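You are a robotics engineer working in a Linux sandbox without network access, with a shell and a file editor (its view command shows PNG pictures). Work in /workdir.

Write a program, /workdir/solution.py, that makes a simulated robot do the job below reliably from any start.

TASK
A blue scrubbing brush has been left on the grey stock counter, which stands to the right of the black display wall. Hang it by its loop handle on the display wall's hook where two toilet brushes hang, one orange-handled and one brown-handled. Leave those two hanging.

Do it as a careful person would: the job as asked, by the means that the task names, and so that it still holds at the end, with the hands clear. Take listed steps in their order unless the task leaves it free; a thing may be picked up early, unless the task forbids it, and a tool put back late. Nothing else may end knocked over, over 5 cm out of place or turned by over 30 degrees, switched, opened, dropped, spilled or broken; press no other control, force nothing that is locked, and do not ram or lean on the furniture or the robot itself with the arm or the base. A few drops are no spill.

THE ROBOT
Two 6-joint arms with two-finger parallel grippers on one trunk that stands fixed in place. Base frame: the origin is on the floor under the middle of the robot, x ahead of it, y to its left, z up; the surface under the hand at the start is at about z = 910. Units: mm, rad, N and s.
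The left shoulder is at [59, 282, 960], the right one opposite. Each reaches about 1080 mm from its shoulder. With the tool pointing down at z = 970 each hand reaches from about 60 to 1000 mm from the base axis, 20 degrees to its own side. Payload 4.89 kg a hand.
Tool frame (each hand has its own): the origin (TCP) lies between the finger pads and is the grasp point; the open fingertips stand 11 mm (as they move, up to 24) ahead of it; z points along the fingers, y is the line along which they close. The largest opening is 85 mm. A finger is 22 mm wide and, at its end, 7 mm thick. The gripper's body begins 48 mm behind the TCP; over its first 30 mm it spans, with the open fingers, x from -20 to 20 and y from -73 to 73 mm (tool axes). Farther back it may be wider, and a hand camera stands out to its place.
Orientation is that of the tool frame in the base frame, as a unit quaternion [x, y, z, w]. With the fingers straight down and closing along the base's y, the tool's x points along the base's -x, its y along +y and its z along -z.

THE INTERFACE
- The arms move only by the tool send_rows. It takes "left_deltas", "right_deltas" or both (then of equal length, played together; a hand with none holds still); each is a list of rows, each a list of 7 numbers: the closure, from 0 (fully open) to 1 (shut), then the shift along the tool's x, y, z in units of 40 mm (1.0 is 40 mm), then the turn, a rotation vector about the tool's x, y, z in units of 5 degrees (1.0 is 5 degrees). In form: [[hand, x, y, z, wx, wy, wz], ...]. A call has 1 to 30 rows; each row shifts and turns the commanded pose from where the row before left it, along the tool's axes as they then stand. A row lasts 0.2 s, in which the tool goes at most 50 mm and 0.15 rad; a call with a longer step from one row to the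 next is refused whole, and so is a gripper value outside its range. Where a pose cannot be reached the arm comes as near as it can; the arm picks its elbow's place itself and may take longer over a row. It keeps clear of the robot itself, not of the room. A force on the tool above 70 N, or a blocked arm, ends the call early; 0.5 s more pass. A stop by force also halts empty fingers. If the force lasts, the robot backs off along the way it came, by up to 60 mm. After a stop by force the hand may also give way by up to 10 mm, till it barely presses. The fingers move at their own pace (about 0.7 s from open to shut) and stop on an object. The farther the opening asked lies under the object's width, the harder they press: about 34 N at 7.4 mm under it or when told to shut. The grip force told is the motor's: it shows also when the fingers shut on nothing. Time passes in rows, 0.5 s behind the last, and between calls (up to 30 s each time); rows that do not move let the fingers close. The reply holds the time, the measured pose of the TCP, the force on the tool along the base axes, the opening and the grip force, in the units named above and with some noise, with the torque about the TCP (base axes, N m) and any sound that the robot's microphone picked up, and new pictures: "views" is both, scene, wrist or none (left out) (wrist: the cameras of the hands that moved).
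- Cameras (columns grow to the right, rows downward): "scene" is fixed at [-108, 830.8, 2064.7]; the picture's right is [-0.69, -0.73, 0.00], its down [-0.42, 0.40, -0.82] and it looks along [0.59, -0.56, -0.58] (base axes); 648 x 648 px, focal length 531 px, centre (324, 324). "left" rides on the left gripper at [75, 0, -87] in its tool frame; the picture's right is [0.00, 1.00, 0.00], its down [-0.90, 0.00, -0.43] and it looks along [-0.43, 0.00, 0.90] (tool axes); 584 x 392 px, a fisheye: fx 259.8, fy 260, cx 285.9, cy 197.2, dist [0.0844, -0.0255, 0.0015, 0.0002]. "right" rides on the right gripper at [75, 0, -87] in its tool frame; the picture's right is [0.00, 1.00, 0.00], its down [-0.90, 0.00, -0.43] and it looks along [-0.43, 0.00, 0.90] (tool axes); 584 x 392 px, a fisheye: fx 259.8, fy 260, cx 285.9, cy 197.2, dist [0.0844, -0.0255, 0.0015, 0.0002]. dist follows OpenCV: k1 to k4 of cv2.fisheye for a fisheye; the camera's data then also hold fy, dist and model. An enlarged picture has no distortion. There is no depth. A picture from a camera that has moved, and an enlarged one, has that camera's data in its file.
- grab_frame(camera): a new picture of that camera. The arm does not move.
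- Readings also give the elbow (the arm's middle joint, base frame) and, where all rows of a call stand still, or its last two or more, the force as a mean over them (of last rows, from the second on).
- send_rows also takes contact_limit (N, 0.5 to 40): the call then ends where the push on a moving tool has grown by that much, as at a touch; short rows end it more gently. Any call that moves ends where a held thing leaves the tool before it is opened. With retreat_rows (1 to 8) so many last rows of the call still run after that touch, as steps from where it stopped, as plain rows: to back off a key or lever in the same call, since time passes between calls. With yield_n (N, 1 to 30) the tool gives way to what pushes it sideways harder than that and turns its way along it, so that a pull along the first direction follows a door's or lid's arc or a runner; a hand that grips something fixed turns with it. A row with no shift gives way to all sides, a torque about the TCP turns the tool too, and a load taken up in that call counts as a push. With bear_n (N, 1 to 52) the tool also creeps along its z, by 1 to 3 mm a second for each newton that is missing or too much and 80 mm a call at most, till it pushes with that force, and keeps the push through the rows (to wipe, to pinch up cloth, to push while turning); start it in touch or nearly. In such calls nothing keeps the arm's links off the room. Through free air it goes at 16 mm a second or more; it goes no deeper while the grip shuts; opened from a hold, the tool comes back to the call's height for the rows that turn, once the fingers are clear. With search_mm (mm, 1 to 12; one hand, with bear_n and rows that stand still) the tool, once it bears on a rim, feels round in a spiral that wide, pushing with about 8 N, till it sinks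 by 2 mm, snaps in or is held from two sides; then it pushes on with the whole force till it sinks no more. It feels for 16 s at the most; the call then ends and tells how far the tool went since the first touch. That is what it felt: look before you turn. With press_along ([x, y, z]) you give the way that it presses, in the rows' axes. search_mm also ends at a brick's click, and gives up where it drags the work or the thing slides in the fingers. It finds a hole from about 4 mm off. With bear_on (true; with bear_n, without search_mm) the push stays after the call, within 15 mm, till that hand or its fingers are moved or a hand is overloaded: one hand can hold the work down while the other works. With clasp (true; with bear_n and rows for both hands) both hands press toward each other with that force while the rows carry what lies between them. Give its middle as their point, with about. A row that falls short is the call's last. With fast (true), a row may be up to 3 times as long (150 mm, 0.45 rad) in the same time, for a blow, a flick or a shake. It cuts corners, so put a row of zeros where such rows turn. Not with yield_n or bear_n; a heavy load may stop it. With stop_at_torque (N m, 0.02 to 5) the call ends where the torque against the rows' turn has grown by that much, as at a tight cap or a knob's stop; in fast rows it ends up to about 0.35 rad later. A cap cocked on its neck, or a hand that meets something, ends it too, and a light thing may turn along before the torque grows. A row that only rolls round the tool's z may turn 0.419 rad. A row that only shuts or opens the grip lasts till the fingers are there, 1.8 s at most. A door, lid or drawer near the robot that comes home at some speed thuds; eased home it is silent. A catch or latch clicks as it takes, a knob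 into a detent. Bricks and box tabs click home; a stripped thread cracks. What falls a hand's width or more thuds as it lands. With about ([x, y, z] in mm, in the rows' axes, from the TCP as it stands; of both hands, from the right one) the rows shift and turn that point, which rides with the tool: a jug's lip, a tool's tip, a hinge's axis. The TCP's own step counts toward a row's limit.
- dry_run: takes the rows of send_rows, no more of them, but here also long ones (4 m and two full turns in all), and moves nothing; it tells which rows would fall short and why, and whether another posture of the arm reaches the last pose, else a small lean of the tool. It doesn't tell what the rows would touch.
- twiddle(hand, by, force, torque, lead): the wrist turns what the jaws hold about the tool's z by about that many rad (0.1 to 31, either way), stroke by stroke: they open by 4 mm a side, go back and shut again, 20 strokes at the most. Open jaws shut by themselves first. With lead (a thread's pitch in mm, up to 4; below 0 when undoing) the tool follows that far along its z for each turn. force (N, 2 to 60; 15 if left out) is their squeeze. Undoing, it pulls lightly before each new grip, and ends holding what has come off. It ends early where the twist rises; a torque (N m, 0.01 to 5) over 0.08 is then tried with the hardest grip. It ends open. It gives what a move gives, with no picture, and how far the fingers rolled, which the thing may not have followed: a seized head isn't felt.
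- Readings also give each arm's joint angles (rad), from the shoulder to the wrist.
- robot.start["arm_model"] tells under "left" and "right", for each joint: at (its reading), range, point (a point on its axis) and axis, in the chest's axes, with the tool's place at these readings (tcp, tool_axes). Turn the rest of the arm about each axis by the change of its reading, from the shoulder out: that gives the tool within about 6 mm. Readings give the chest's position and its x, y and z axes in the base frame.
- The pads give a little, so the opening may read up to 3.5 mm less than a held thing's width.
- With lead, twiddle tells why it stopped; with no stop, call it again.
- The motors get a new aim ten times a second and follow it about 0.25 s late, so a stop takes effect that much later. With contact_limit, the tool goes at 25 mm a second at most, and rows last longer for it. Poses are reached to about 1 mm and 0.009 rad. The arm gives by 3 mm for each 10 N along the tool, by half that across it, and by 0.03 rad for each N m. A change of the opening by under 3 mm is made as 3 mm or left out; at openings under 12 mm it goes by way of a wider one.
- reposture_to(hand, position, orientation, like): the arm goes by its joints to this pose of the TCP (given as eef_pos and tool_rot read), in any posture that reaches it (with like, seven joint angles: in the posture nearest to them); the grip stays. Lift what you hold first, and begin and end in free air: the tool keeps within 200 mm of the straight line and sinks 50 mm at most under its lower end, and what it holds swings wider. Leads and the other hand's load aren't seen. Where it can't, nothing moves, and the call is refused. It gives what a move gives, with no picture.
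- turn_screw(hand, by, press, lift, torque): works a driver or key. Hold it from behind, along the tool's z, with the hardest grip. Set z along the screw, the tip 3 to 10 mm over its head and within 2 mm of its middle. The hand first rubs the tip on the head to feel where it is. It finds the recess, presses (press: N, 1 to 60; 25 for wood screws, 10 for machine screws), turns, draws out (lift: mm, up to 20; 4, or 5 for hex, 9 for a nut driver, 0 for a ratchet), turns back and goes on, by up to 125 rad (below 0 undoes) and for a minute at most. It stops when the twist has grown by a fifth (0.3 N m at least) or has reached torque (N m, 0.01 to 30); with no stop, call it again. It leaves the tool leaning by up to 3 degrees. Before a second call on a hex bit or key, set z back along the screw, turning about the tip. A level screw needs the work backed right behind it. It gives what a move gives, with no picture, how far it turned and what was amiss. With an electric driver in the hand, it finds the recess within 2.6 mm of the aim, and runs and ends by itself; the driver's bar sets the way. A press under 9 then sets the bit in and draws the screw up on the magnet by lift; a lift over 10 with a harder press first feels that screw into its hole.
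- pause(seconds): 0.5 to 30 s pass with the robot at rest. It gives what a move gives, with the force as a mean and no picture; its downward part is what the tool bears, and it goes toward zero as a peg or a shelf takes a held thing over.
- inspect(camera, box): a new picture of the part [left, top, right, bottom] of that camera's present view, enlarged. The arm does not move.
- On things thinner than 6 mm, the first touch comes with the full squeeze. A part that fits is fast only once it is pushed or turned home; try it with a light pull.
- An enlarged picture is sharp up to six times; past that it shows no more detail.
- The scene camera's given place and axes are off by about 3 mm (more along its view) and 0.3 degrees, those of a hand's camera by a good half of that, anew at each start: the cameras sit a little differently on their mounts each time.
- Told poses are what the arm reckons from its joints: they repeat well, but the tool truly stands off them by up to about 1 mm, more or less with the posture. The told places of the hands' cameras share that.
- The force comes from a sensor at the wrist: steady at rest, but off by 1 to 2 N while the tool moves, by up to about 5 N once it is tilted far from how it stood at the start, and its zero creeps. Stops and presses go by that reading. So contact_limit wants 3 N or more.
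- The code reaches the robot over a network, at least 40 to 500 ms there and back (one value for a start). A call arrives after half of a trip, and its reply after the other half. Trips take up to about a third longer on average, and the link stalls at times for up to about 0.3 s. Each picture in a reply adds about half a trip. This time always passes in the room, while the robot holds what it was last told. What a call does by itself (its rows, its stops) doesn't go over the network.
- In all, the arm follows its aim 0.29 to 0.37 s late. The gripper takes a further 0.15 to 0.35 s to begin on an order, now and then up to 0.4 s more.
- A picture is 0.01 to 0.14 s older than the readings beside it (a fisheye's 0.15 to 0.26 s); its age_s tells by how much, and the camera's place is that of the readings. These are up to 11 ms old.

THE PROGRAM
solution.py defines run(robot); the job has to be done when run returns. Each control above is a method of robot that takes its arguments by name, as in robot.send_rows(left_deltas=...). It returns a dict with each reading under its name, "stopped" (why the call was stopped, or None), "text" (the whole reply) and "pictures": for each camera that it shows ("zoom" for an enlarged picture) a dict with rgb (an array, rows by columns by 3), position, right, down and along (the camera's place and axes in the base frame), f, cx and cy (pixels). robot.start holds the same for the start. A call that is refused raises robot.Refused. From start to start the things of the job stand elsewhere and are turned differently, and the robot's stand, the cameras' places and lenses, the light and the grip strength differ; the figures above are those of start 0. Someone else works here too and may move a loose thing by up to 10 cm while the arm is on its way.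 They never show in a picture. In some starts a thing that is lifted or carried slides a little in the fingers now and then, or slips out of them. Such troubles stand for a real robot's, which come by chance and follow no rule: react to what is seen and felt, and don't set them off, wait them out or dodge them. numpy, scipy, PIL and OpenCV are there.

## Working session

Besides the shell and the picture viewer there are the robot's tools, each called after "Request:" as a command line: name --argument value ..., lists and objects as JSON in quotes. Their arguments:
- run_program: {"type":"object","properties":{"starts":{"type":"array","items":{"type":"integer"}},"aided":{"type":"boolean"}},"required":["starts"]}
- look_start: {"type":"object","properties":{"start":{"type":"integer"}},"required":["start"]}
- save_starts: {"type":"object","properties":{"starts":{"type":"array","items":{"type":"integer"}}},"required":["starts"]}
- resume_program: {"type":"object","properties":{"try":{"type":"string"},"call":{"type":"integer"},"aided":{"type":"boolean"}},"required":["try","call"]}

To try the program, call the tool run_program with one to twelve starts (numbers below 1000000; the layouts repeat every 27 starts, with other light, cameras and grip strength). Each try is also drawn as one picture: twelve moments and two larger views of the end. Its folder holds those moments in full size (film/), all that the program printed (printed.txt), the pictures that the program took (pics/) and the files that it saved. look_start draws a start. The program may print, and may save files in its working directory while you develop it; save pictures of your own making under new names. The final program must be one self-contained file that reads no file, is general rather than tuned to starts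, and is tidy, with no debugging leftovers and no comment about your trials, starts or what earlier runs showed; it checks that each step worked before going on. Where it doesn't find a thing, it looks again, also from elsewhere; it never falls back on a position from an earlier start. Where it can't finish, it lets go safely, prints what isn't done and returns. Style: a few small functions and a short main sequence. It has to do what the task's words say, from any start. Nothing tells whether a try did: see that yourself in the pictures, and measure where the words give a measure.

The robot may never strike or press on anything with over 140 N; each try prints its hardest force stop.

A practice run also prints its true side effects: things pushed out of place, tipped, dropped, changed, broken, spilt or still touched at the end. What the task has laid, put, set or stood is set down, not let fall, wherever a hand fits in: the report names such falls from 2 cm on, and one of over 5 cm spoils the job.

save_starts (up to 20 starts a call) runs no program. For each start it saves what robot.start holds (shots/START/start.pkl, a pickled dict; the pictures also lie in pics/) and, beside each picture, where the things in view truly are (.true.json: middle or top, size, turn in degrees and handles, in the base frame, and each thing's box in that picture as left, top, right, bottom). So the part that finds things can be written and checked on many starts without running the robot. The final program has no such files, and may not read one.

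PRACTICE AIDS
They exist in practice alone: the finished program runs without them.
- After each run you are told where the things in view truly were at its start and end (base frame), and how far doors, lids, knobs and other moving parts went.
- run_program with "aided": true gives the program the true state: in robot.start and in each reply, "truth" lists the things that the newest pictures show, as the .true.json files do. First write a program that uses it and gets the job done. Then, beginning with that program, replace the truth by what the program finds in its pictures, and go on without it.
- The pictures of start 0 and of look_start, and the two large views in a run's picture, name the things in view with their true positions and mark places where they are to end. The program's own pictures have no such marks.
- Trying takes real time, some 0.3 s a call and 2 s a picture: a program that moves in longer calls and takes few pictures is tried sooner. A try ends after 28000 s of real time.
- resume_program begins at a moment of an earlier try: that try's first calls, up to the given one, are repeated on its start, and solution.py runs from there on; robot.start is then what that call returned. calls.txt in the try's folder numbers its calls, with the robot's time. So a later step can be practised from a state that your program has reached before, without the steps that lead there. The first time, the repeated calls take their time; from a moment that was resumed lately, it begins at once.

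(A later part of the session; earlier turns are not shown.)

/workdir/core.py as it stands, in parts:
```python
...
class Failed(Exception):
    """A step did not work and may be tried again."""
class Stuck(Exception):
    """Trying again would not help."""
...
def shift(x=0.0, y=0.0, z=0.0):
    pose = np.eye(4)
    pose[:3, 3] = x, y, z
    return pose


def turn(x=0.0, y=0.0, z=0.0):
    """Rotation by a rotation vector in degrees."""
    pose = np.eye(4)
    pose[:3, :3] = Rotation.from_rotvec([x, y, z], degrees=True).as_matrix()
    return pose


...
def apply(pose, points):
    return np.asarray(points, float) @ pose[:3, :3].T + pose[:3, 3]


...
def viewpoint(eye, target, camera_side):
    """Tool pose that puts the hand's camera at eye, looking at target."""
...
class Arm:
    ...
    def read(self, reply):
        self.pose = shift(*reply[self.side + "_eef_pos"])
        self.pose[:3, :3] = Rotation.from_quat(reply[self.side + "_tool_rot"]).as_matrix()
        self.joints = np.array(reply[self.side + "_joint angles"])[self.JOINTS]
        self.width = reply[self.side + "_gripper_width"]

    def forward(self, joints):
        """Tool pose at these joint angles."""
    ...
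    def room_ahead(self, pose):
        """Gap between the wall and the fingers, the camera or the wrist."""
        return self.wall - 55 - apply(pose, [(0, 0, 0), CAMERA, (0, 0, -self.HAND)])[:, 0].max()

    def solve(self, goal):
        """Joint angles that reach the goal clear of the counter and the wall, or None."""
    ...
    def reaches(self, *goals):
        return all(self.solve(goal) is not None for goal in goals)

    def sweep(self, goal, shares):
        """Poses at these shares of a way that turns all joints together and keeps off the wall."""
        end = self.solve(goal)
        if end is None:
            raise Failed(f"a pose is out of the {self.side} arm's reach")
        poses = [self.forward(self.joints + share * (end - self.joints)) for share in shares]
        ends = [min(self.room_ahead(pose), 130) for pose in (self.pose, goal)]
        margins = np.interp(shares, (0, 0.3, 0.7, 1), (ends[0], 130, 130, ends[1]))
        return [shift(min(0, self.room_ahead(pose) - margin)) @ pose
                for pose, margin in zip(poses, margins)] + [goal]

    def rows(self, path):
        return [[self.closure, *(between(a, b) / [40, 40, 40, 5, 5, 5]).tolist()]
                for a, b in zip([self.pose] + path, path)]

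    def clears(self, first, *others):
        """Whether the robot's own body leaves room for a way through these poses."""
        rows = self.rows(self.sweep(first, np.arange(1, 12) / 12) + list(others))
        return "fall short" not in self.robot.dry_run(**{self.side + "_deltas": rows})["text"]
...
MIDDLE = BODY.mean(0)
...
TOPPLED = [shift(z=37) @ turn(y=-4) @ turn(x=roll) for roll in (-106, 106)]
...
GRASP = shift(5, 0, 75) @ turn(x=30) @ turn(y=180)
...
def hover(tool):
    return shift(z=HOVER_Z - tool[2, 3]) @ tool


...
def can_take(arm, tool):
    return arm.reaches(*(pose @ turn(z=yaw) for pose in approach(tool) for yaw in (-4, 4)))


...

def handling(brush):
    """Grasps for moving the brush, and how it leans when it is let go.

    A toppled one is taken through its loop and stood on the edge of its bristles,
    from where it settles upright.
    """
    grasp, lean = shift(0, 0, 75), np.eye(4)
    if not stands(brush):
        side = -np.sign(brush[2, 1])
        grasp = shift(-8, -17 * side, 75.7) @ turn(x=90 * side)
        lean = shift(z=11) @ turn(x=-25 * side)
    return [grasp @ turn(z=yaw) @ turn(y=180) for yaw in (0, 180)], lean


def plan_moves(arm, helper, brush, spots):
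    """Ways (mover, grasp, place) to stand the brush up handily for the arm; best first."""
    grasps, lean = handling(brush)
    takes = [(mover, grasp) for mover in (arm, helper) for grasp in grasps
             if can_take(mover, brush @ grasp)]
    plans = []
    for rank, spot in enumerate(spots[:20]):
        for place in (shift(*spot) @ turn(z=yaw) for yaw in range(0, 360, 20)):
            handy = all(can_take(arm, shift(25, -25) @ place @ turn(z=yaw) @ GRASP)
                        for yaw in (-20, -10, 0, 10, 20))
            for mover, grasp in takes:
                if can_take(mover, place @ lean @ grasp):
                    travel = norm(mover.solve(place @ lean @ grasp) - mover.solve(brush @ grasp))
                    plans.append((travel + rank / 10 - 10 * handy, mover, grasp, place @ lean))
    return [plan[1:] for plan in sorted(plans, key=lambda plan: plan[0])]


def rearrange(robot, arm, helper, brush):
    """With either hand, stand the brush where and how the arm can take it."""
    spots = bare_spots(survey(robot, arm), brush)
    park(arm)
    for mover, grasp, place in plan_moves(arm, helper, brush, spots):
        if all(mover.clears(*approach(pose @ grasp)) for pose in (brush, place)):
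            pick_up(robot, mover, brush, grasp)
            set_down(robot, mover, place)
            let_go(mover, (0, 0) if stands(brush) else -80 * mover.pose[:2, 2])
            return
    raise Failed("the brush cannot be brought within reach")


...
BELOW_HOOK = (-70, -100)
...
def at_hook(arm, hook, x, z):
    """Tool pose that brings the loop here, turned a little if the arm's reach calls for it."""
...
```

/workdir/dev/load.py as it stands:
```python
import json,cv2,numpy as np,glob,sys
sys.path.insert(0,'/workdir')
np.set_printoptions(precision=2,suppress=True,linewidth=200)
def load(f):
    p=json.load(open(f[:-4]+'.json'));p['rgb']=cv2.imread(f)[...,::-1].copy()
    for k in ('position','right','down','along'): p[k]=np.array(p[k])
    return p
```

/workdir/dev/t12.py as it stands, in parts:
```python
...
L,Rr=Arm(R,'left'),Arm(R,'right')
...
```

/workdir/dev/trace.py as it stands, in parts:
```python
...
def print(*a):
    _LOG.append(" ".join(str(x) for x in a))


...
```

Request:
resume_program --try "017_start34" --call 27 --aided true

```text
start 34: the program ran to its end; ended at 757 s after 243 calls; force stops 0; side effects: none; picture: runs/018_start34/film.png
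truly, at the start (base frame, mm): scrubbing brush middle [461.0, -93.0, 952.0], turned -27.0 degrees; brush hook top [657.0, 599.0, 1659.0], turned -90.0 degrees; rubber stamp middle [550.0, -430.0, 949.0], turned -90.0 degrees; tape dispenser middle [720.0, -250.0, 946.0], turned -96.0 degrees; light switch rocker middle [878.0, -150.0, 1243.0], turned to 7.0 degrees (shut -7.0, open 7.0); delivery card middle [380.0, -470.0, 911.0], turned -86.0 degrees; orange-handled curved toilet brush middle [680.0, 596.0, 1440.0], turned -90.0 degrees; ink pad middle [720.0, -470.0, 918.0], turned -90.0 degrees; brown-handled curved toilet brush middle [777.0, 597.0, 1440.0], turned -90.0 degrees
truly, at the end (base frame, mm): scrubbing brush middle [738.0, 15.0, 936.0], turned 178.0 degrees; brush hook top [657.0, 599.0, 1659.0], turned -90.0 degrees; delivery card middle [380.0, -470.0, 911.0], turned -86.0 degrees; orange-handled curved toilet brush middle [680.0, 596.0, 1440.0], turned -90.0 degrees; rubber stamp middle [550.0, -430.0, 949.0], turned -90.0 degrees; brown-handled curved toilet brush middle [777.0, 597.0, 1440.0], turned -90.0 degrees
truly, parts that move: light switch rocker turns from -7 (shut) to 7 (open) degrees: 7 at the start, 7 to 7 on the way, 7 at the end; brush ticket holder turns from 0 (shut) to 80 (open) degrees: 0 at the start, 0 to 0 on the way, 0 at the end; squeegee ticket holder turns from 0 (shut) to 120 (open) degrees: 0 at the start, 0 to 0 on the way, 0 at the end; top stock counter drawer slides from 0 (shut) to 475 (open) mm: 0 at the start, 0 to 0 on the way, 0 at the end; stapler arm turns from 0 (shut) to 9 (open) degrees: -0 at the start, -0 to -0 on the way, -0 at the end; second stock counter drawer slides from 0 (shut) to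 475 (open) mm: 0 at the start, 0 to 0 on the way, 0 at the end
Trouble: the brush cannot be brought within reach.
Trouble: the brush cannot be brought within reach.
Trouble: the brush cannot be brought within reach.
Trouble: the brush cannot be brought within reach.
Trouble: the brush cannot be brought within reach.
Trouble: the brush cannot be brought within reach.
Trouble: the brush could not be picked up.
Trouble: the brush cannot be brought within reach.
Trouble: the brush cannot be brought within reach.
Trouble: the brush cannot be brought within reach.
Trouble: the brush cannot be brought within reach.
Trouble: the brush cannot be brought within reach.
Trouble: the brush cannot be brought within reach.
Trouble: the brush could not be picked up.
Trouble: the brush cannot be brought within reach.
Trouble: the brush cannot be brought within reach.
Trouble: the brush cannot be brought within reach.
Trouble: the brush cannot be brought within reach.
Trouble: the brush cannot be brought within reach.
Trouble: the brush cannot be brought within reach.
Trouble: the brush could not be picked up.
Trouble: the brush cannot be brought within reach.
Trouble: the brush cannot be brought within reach.
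Trouble: the brush cannot be brought within reach.
Trouble: the brush cannot be brought within reach.
Trouble: the brush cannot be brought within reach.
Trouble: the brush cannot be brought within reach.
Trouble: the brush could not be picked up.
Trouble: every attempt went wrong.
Not done: the scrubbing brush does not hang on the hook.
```

```bash
cd /workdir; python - <<'E'
s=open('core.py').read()
s=s.replace('''    return [grasp @ turn(z=yaw) @ turn(y=180) for yaw in (0, 180)], lean
''','''    return [grasp @ turn(z=yaw) @ turn(y=180 + slant) for yaw in (0, 180)], lean
''')
s=s.replace("def handling(brush):","def handling(brush, slant):")
s=s.replace('''"""Grasps for moving the brush, and how it leans when it is let go.''','''"""Grasps for moving the brush, slanted along its bar, and how it leans when it is let go.''')
s=s.replace("def plan_moves(arm, helper, brush, spots):","def plan_moves(arm, helper, brush, spots, slant):")
s=s.replace("grasps, lean = handling(brush)","grasps, lean = handling(brush, slant)")
s=s.replace('''    for mover, grasp, place in plan_moves(arm, helper, brush, spots):
''','''    plans = (plan for slant in (0, 20, -20) for plan in plan_moves(arm, helper, brush, spots, slant))
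    for mover, grasp, place in plans:
''')
s=s.replace('raise Failed("the brush cannot be brought within reach")','raise Stuck("the brush cannot be brought within reach")')
open('core.py','w').write(s)
E
cat > dev/t21.py <<'E'
import sys; sys.path.insert(0,'/workdir/dev')
from t12 import *
for dx,dy in ((0,0),(50,50)):
  L.wall=Rr.wall=757+dx
  for name,rests in (('standing',[np.eye(4)]),('lying',TOPPLED)):
    print(dx,dy,name,'(share of yaws takeable: no slant/any slant)')
    for x in range(250,760,80):
        row=[]
        for y in range(80,-420,-100):
            a=b=n=0
            for yaw in range(0,360,30):
                for rest in rests:
                    br=shift(x+dx,y+dy,910)@turn(z=yaw)@shift(*-apply(rest,MIDDLE)*[1,1,0])@rest
                    ok=[any(can_take(m,br@g) for m in (L,Rr) for g in handling(br,s)[0]) for s in (0,20,-20)]
                    a+=ok[0]; b+=any(ok); n+=1
            row.append('%3d/%3d'%(100*a/n,100*b/n))
        print(x,' '.join(row))
E
python dev/t21.py
```

```text
0 0 standing (share of yaws takeable: no slant/any slant)
250 100/100 100/100 100/100 100/100 100/100
330 100/100 100/100 100/100 100/100 100/100
410 100/100 100/100 100/100 100/100 100/100
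490 100/100 100/100 100/100 100/100 100/100
570 100/100 100/100 100/100 100/100 100/100
650 100/100 100/100 100/100 100/100 100/100
730   0/  0   0/  0   0/  0   0/  0   0/  0
0 0 lying (share of yaws takeable: no slant/any slant)
250 100/100 100/100 100/100 100/100  91/100
330 100/100 100/100 100/100 100/100  91/100
410 100/100 100/100 100/100 100/100 100/100
490 100/100 100/100 100/100 100/100 100/100
570 100/100 100/100 100/100 100/100 100/100
650  66/ 83  66/ 83  66/ 83  66/ 83  66/ 83
730  16/ 16  16/ 16  16/ 16  16/ 16  16/ 16
50 50 standing (share of yaws takeable: no slant/any slant)
250 100/100 100/100 100/100 100/100 100/100
330 100/100 100/100 100/100 100/100 100/100
410 100/100 100/100 100/100 100/100 100/100
490 100/100 100/100 100/100 100/100 100/100
570 100/100 100/100 100/100 100/100 100/100
650 100/100 100/100 100/100 100/100 100/100
730   0/  0   0/  0   0/  0   0/  0   0/  0
50 50 lying (share of yaws takeable: no slant/any slant)
250 100/100 100/100 100/100 100/100 100/100
330 100/100 100/100 100/100 100/100 100/100
410 100/100 100/100 100/100 100/100 100/100
490 100/100 100/100 100/100 100/100 100/100
570 100/100 100/100 100/100 100/100 100/100
650  66/ 83  66/ 83  66/ 83  66/ 83  66/ 83
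730  16/ 16  16/ 16  16/ 16  16/ 16  16/ 16
```

```bash
cd /workdir; cat core.py dev/trace.py > solution.py; python -c "import solution"
```

```text
(no output)
```

Request:
resume_program --try "017_start34" --call 27 --aided true

```text
start 34: the program ran to its end; ended at 213 s after 71 calls; force stops 0; side effects: none; picture: runs/019_start34/film.png
truly, at the start (base frame, mm): scrubbing brush middle [461.0, -93.0, 952.0], turned -27.0 degrees; brush hook top [657.0, 599.0, 1659.0], turned -90.0 degrees; rubber stamp middle [550.0, -430.0, 949.0], turned -90.0 degrees; tape dispenser middle [720.0, -250.0, 946.0], turned -96.0 degrees; light switch rocker middle [878.0, -150.0, 1243.0], turned to 7.0 degrees (shut -7.0, open 7.0); delivery card middle [380.0, -470.0, 911.0], turned -86.0 degrees; orange-handled curved toilet brush middle [680.0, 596.0, 1440.0], turned -90.0 degrees; ink pad middle [720.0, -470.0, 918.0], turned -90.0 degrees; brown-handled curved toilet brush middle [777.0, 597.0, 1440.0], turned -90.0 degrees
truly, at the end (base frame, mm): scrubbing brush middle [573.0, 593.0, 1601.0], turned -91.0 degrees; brush hook top [657.0, 599.0, 1659.0], turned -90.0 degrees; brush ticket holder middle [531.0, 607.0, 1754.0], turned to 0.0 degrees (shut 0.0, open 80.0); orange-handled curved toilet brush middle [680.0, 596.0, 1440.0], turned -90.0 degrees; delivery card middle [380.0, -470.0, 911.0], turned -86.0 degrees; rubber stamp middle [550.0, -430.0, 949.0], turned -90.0 degrees; boxed squeegee middle [629.0, 753.0, 1755.0], turned -90.0 degrees; boxed squeegee middle [670.0, 755.0, 1755.0], turned -90.0 degrees; brown-handled curved toilet brush middle [777.0, 597.0, 1440.0], turned -90.0 degrees; boxed squeegee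 middle [711.0, 756.0, 1755.0], turned -90.0 degrees; squeegee ticket holder middle [440.0, 754.0, 1910.0], turned to 0.0 degrees (shut 0.0, open 120.0); boxed squeegee middle [752.0, 756.0, 1755.0], turned -90.0 degrees
truly, parts that move: light switch rocker turns from -7 (shut) to 7 (open) degrees: 7 at the start, 7 to 7 on the way, 7 at the end; stapler arm turns from 0 (shut) to 9 (open) degrees: -0 at the start, -0 to -0 on the way, -0 at the end; top stock counter drawer slides from 0 (shut) to 475 (open) mm: 0 at the start, 0 to 0 on the way, 0 at the end; brush ticket holder turns from 0 (shut) to 80 (open) degrees: 0 at the start, 0 to 0 on the way, 0 at the end; squeegee ticket holder turns from 0 (shut) to 120 (open) degrees: 0 at the start, 0 to 0 on the way, 0 at the end; second stock counter drawer slides from 0 (shut) to 475 (open) mm: 0 at the start, 0 to 0 on the way, 0 at the end; mop ticket holder turns from 0 (shut) to 120 (open) degrees: 0 at the start, 0 to 0 on the way, 0 at the end
  #29 t=129.4 right n=30 [573.4, -54.6, 1045.0] F [0.5, 0.5, 0.9] w 0.0 33.4 STOP stopped in row 12 (right hand): the held thing left the tool; the commanded pose is now the measured one 
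Trouble: the right arm did not get there (stopped in row 12 (right hand): the held thing left the tool; the commanded pose is now the measured one).
The scrubbing brush hangs on the hook.
```

```bash
cd /workdir; cut -c1-200 runs/019_start34/log.txt | sed -n 14,62p
```

```text
spot_brush None
  truth [738.0, 15.0, 936.0] 178.0 106 [[748.0, 46.0, 926.0]]
spot_brush <[730.9 -30.1 947.2] [106.5  -3.5 178.3]>
  #15 t=94.5 left n=2 [465.5, -105.2, 1235.7] F [0.7, -0.4, 0.1] w 85.2 0.0  
  truth [738.0, 15.0, 936.0] 178.0 106 [[748.0, 46.0, 926.0]]
bare_spots 86 [array([ 476.2, -165.5,  910. ]), array([ 476.2, -137.5,  910. ])]
  #17 t=100.6 left n=24 [399.5, 440.7, 1259.5] F [-0.1, -0.2, -0.1] w 85.2 0.1  
plan_moves 0 
plan_moves 0 
plan_moves 263 right<[-8.  17.  75.7] [ 90.   0. -20.]> <[ 476.2 -165.5  921. ] [  25.    0. -100.]>
  #20 t=110.9 right n=30 [740.8, 46.8, 1094.4] F [0.1, 0.4, 1.5] w 36.4 0.1  
  truth [738.0, 15.0, 936.0] 178.0 106 [[748.0, 46.0, 926.0]]
look_closely 0.97 <[734.4 -26.4 946.2] [104.6  -3.1 178.4]>
  #22 t=116.8 right n=6 [731.8, 62.9, 985.1] F [0.5, 0.0, 0.8] w 36.4 0.0  
  truth [738.0, 15.0, 936.0] 178.0 106 [[748.0, 46.0, 926.0]]
look_closely 0.97 <[734.6 -26.7 946.5] [104.7  -3.  178.6]>
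  #24 t=120.0 right n=3 [744.2, 50.6, 943.2] F [0.0, 0.9, 1.2] w 36.4 0.1  
  truth [738.0, 15.0, 936.0] 178.0 106 [[748.0, 46.0, 926.0]]
look_closely 0.97 <[734.3 -26.5 946.7] [104.3  -3.  179. ]>
  #26 t=122.4 right n=2 [744.1, 50.5, 943.2] F [0.2, 0.7, 1.1] w 18.0 41.8  
  #27 t=125.7 right n=13 [745.1, 50.2, 1094.5] F [0.5, 1.1, -0.7] w 18.0 41.7  
  truth [738.0, 13.0, 1084.0] 178.0 106 [[748.0, 44.0, 1075.0]]
check_grip [ 13.   17.    9.2 -14.3 140.2 -79.5] seat [ 789.5   24.9 1078.2]
  #29 t=129.4 right n=30 [573.4, -54.6, 1045.0] F [0.5, 0.5, 0.9] w 0.0 33.4 STOP stopped in row 12 (right hand): the held thing left the tool; the commanded pose is now the measured one 
Trouble: the right arm did not get there (stopped in row 12 (right hand): the held thing left the tool; the commanded pose is now the measured one).
  #30 t=130.6 left n=2 [399.4, 440.7, 1259.6] F [0.3, -0.1, -0.4] w 85.2 0.0  
  #31 t=132.3 right n=2 [573.5, -54.6, 1045.0] F [0.6, 0.3, 0.3] w 36.0 0.1  
  #32 t=134.7 right n=8 [582.2, -46.7, 1088.2] F [0.2, 0.5, 0.0] w 36.0 0.0  
  #33 t=135.7 right n=1 [582.1, -47.1, 1095.2] F [0.2, 0.3, 0.0] w 36.0 0.1  
  #34 t=140.5 right n=20 [400.7, -440.2, 1259.1] F [0.2, 0.4, 0.2] w 36.0 0.1  
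  #35 t=146.1 left n=24 [464.1, -104.7, 1236.6] F [0.7, -0.9, 0.4] w 85.2 0.0  
  truth [575.0, -151.0, 952.0] -124.0 0 [[580.0, -143.0, 985.0]]
spot_brush <[ 575.1 -155.5  909.7] [   0.1   -0.  -123.9]>
  #38 t=154.4 left n=28 [573.1, -159.1, 1094.9] F [-2.2, 0.4, 0.3] w 60.4 0.0  
  truth [575.0, -151.0, 952.0] -124.0 0 [[580.0, -143.0, 985.0]]
look_closely 1.00 <[ 571.7 -150.9  909.7] [   0.1   -0.  -124.4]>
  #40 t=158.7 left n=4 [550.3, -142.5, 1023.8] F [-2.7, 0.1, 0.7] w 60.4 0.2  
  truth [575.0, -151.0, 952.0] -124.0 0 [[580.0, -143.0, 985.0]]
look_closely 1.00 <[ 572.8 -151.2  909.9] [   0.    -0.  -124.4]>
  #42 t=161.9 left n=3 [570.1, -155.4, 984.6] F [-1.3, 1.2, 0.4] w 60.4 0.0  
  truth [575.0, -151.0, 952.0] -124.0 0 [[580.0, -143.0, 985.0]]
look_closely 1.00 <[ 572.7 -150.8  910.2] [  -0.    -0.  -124.5]>
  #44 t=164.4 left n=2 [569.9, -155.3, 985.1] F [-2.1, 0.2, 2.2] w 25.2 41.5  
  #45 t=167.2 left n=10 [570.2, -155.4, 1094.1] F [-1.2, -0.1, -1.4] w 25.2 41.6  
  truth [574.0, -150.0, 1061.0] -124.0 0 [[579.0, -143.0, 1094.0]]
check_grip [-0.9  1.6  0.4 -1.1  0.9 -0. ] seat [ 602.7 -105.3 1074. ]
  #47 t=174.5 left n=30 [479.4, 536.7, 1487.7] F [3.5, 3.1, -4.7] w 22.4 42.2  
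  #48 t=176.5 left n=6 [435.9, 561.4, 1505.4] F [3.0, 2.9, -4.5] w 22.4 41.8  
  #49 t=182.3 left n=25 [447.4, 559.2, 1627.1] F [3.6, 3.5, -5.3] w 22.4 42.4  
```

```bash
cd /workdir; python - <<'E'
s=open('core.py').read()
old=s[s.index('    def sweep('):s.index('    def rows(')]
new='''    def sweep(self, goal, shares):
        """Poses at these shares of the way to the goal.

        All joints turn together, except that the hand neither dips nor bulges toward the wall.
        """
        end = self.solve(goal)
        if end is None:
            raise Failed(f"a pose is out of the {self.side} arm's reach")
        lowest = min(self.pose[2, 3], goal[2, 3])
        gaps = np.minimum([self.room_ahead(self.pose), np.inf, np.inf, self.room_ahead(goal)], 130)
        path = []
        for share, gap in zip(shares, np.interp(shares, (0, 0.3, 0.7, 1), gaps)):
            pose = self.forward(self.joints + share * (end - self.joints))
            back, up = max(0, gap - self.room_ahead(pose)), max(0, lowest - pose[2, 3])
            path.append(shift(-back, 0, up) @ pose)
        return path + [goal]

'''
s=s.replace(old,new)
open('core.py','w').write(s)
E
cat > dev/t22.py <<'E'
# are all intermediate sweep poses solvable, for the swings the program makes?
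import sys; sys.path.insert(0,'/workdir/dev')
from t12 import *
rng=np.random.default_rng(0)
class Free(Arm):
    LOW=Arm.LOW-[1,1,.2,1,.2,1]; HIGH=Arm.HIGH+[1,1,.2,1,.1,1]
FF={a.side:Free(R,a.side) for a in (L,Rr)}
for f in FF.values(): f.wall=3000
def chk(arm,a,b):
    if not arm.reaches(a,b): return None
    arm.pose,arm.joints=a,arm.solve(a)
    Q=[FF[arm.side].solve(p) for p in arm.sweep(b,np.linspace(0,1,21)[:-1])]
    if any(q is None for q in Q): return 9
    return np.abs(np.diff(Q,axis=0)).max()
def rnd(): return shift(rng.uniform(250,700),rng.uniform(-380,90),910)@turn(z=rng.uniform(0,360))
res={}
hook=shift(452,599,1657); L.held=GRASP
L.wall=Rr.wall=757
for i in range(300):
    for m in (L,Rr):
        parkp=m.mirror@shift(400,440,1260)@m.mirror@turn(y=180)
        br=rnd()@([np.eye(4)]+TOPPLED)[rng.integers(3)]
        gs,lean=handling(br,rng.choice([0,0,20,-20])); g=gs[rng.integers(2)]
        pl=shift(450,-110,910)@turn(z=rng.uniform(0,360))@lean
        res.setdefault('park-hover'+m.side,[]).append(chk(m,parkp,hover(br@g)))
        res.setdefault('hover-place'+m.side,[]).append(chk(m,hover(br@g),hover(pl@g)))
    sv=viewpoint((400,-100,1330),(550,-120,910),(-1,0,0)); t=hover(rnd()@GRASP)
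    res.setdefault('survey-hover',[]).append(chk(L,sv,t))
    res.setdefault('carry',[]).append(chk(L,t,at_hook(L,hook,*BELOW_HOOK)))
for k,v in res.items():
    v=np.array([x for x in v if x is not None]); print(k,len(v),(v==9).sum(),v[v<9].max().round(2))
E
python dev/t22.py; cat core.py dev/trace.py > solution.py
```

```text
park-hoverleft 207 0 0.23
hover-placeleft 143 0 0.27
park-hoverright 252 0 0.2
hover-placeright 219 0 0.28
survey-hover 204 0 0.19
carry 204 0 0.3
```

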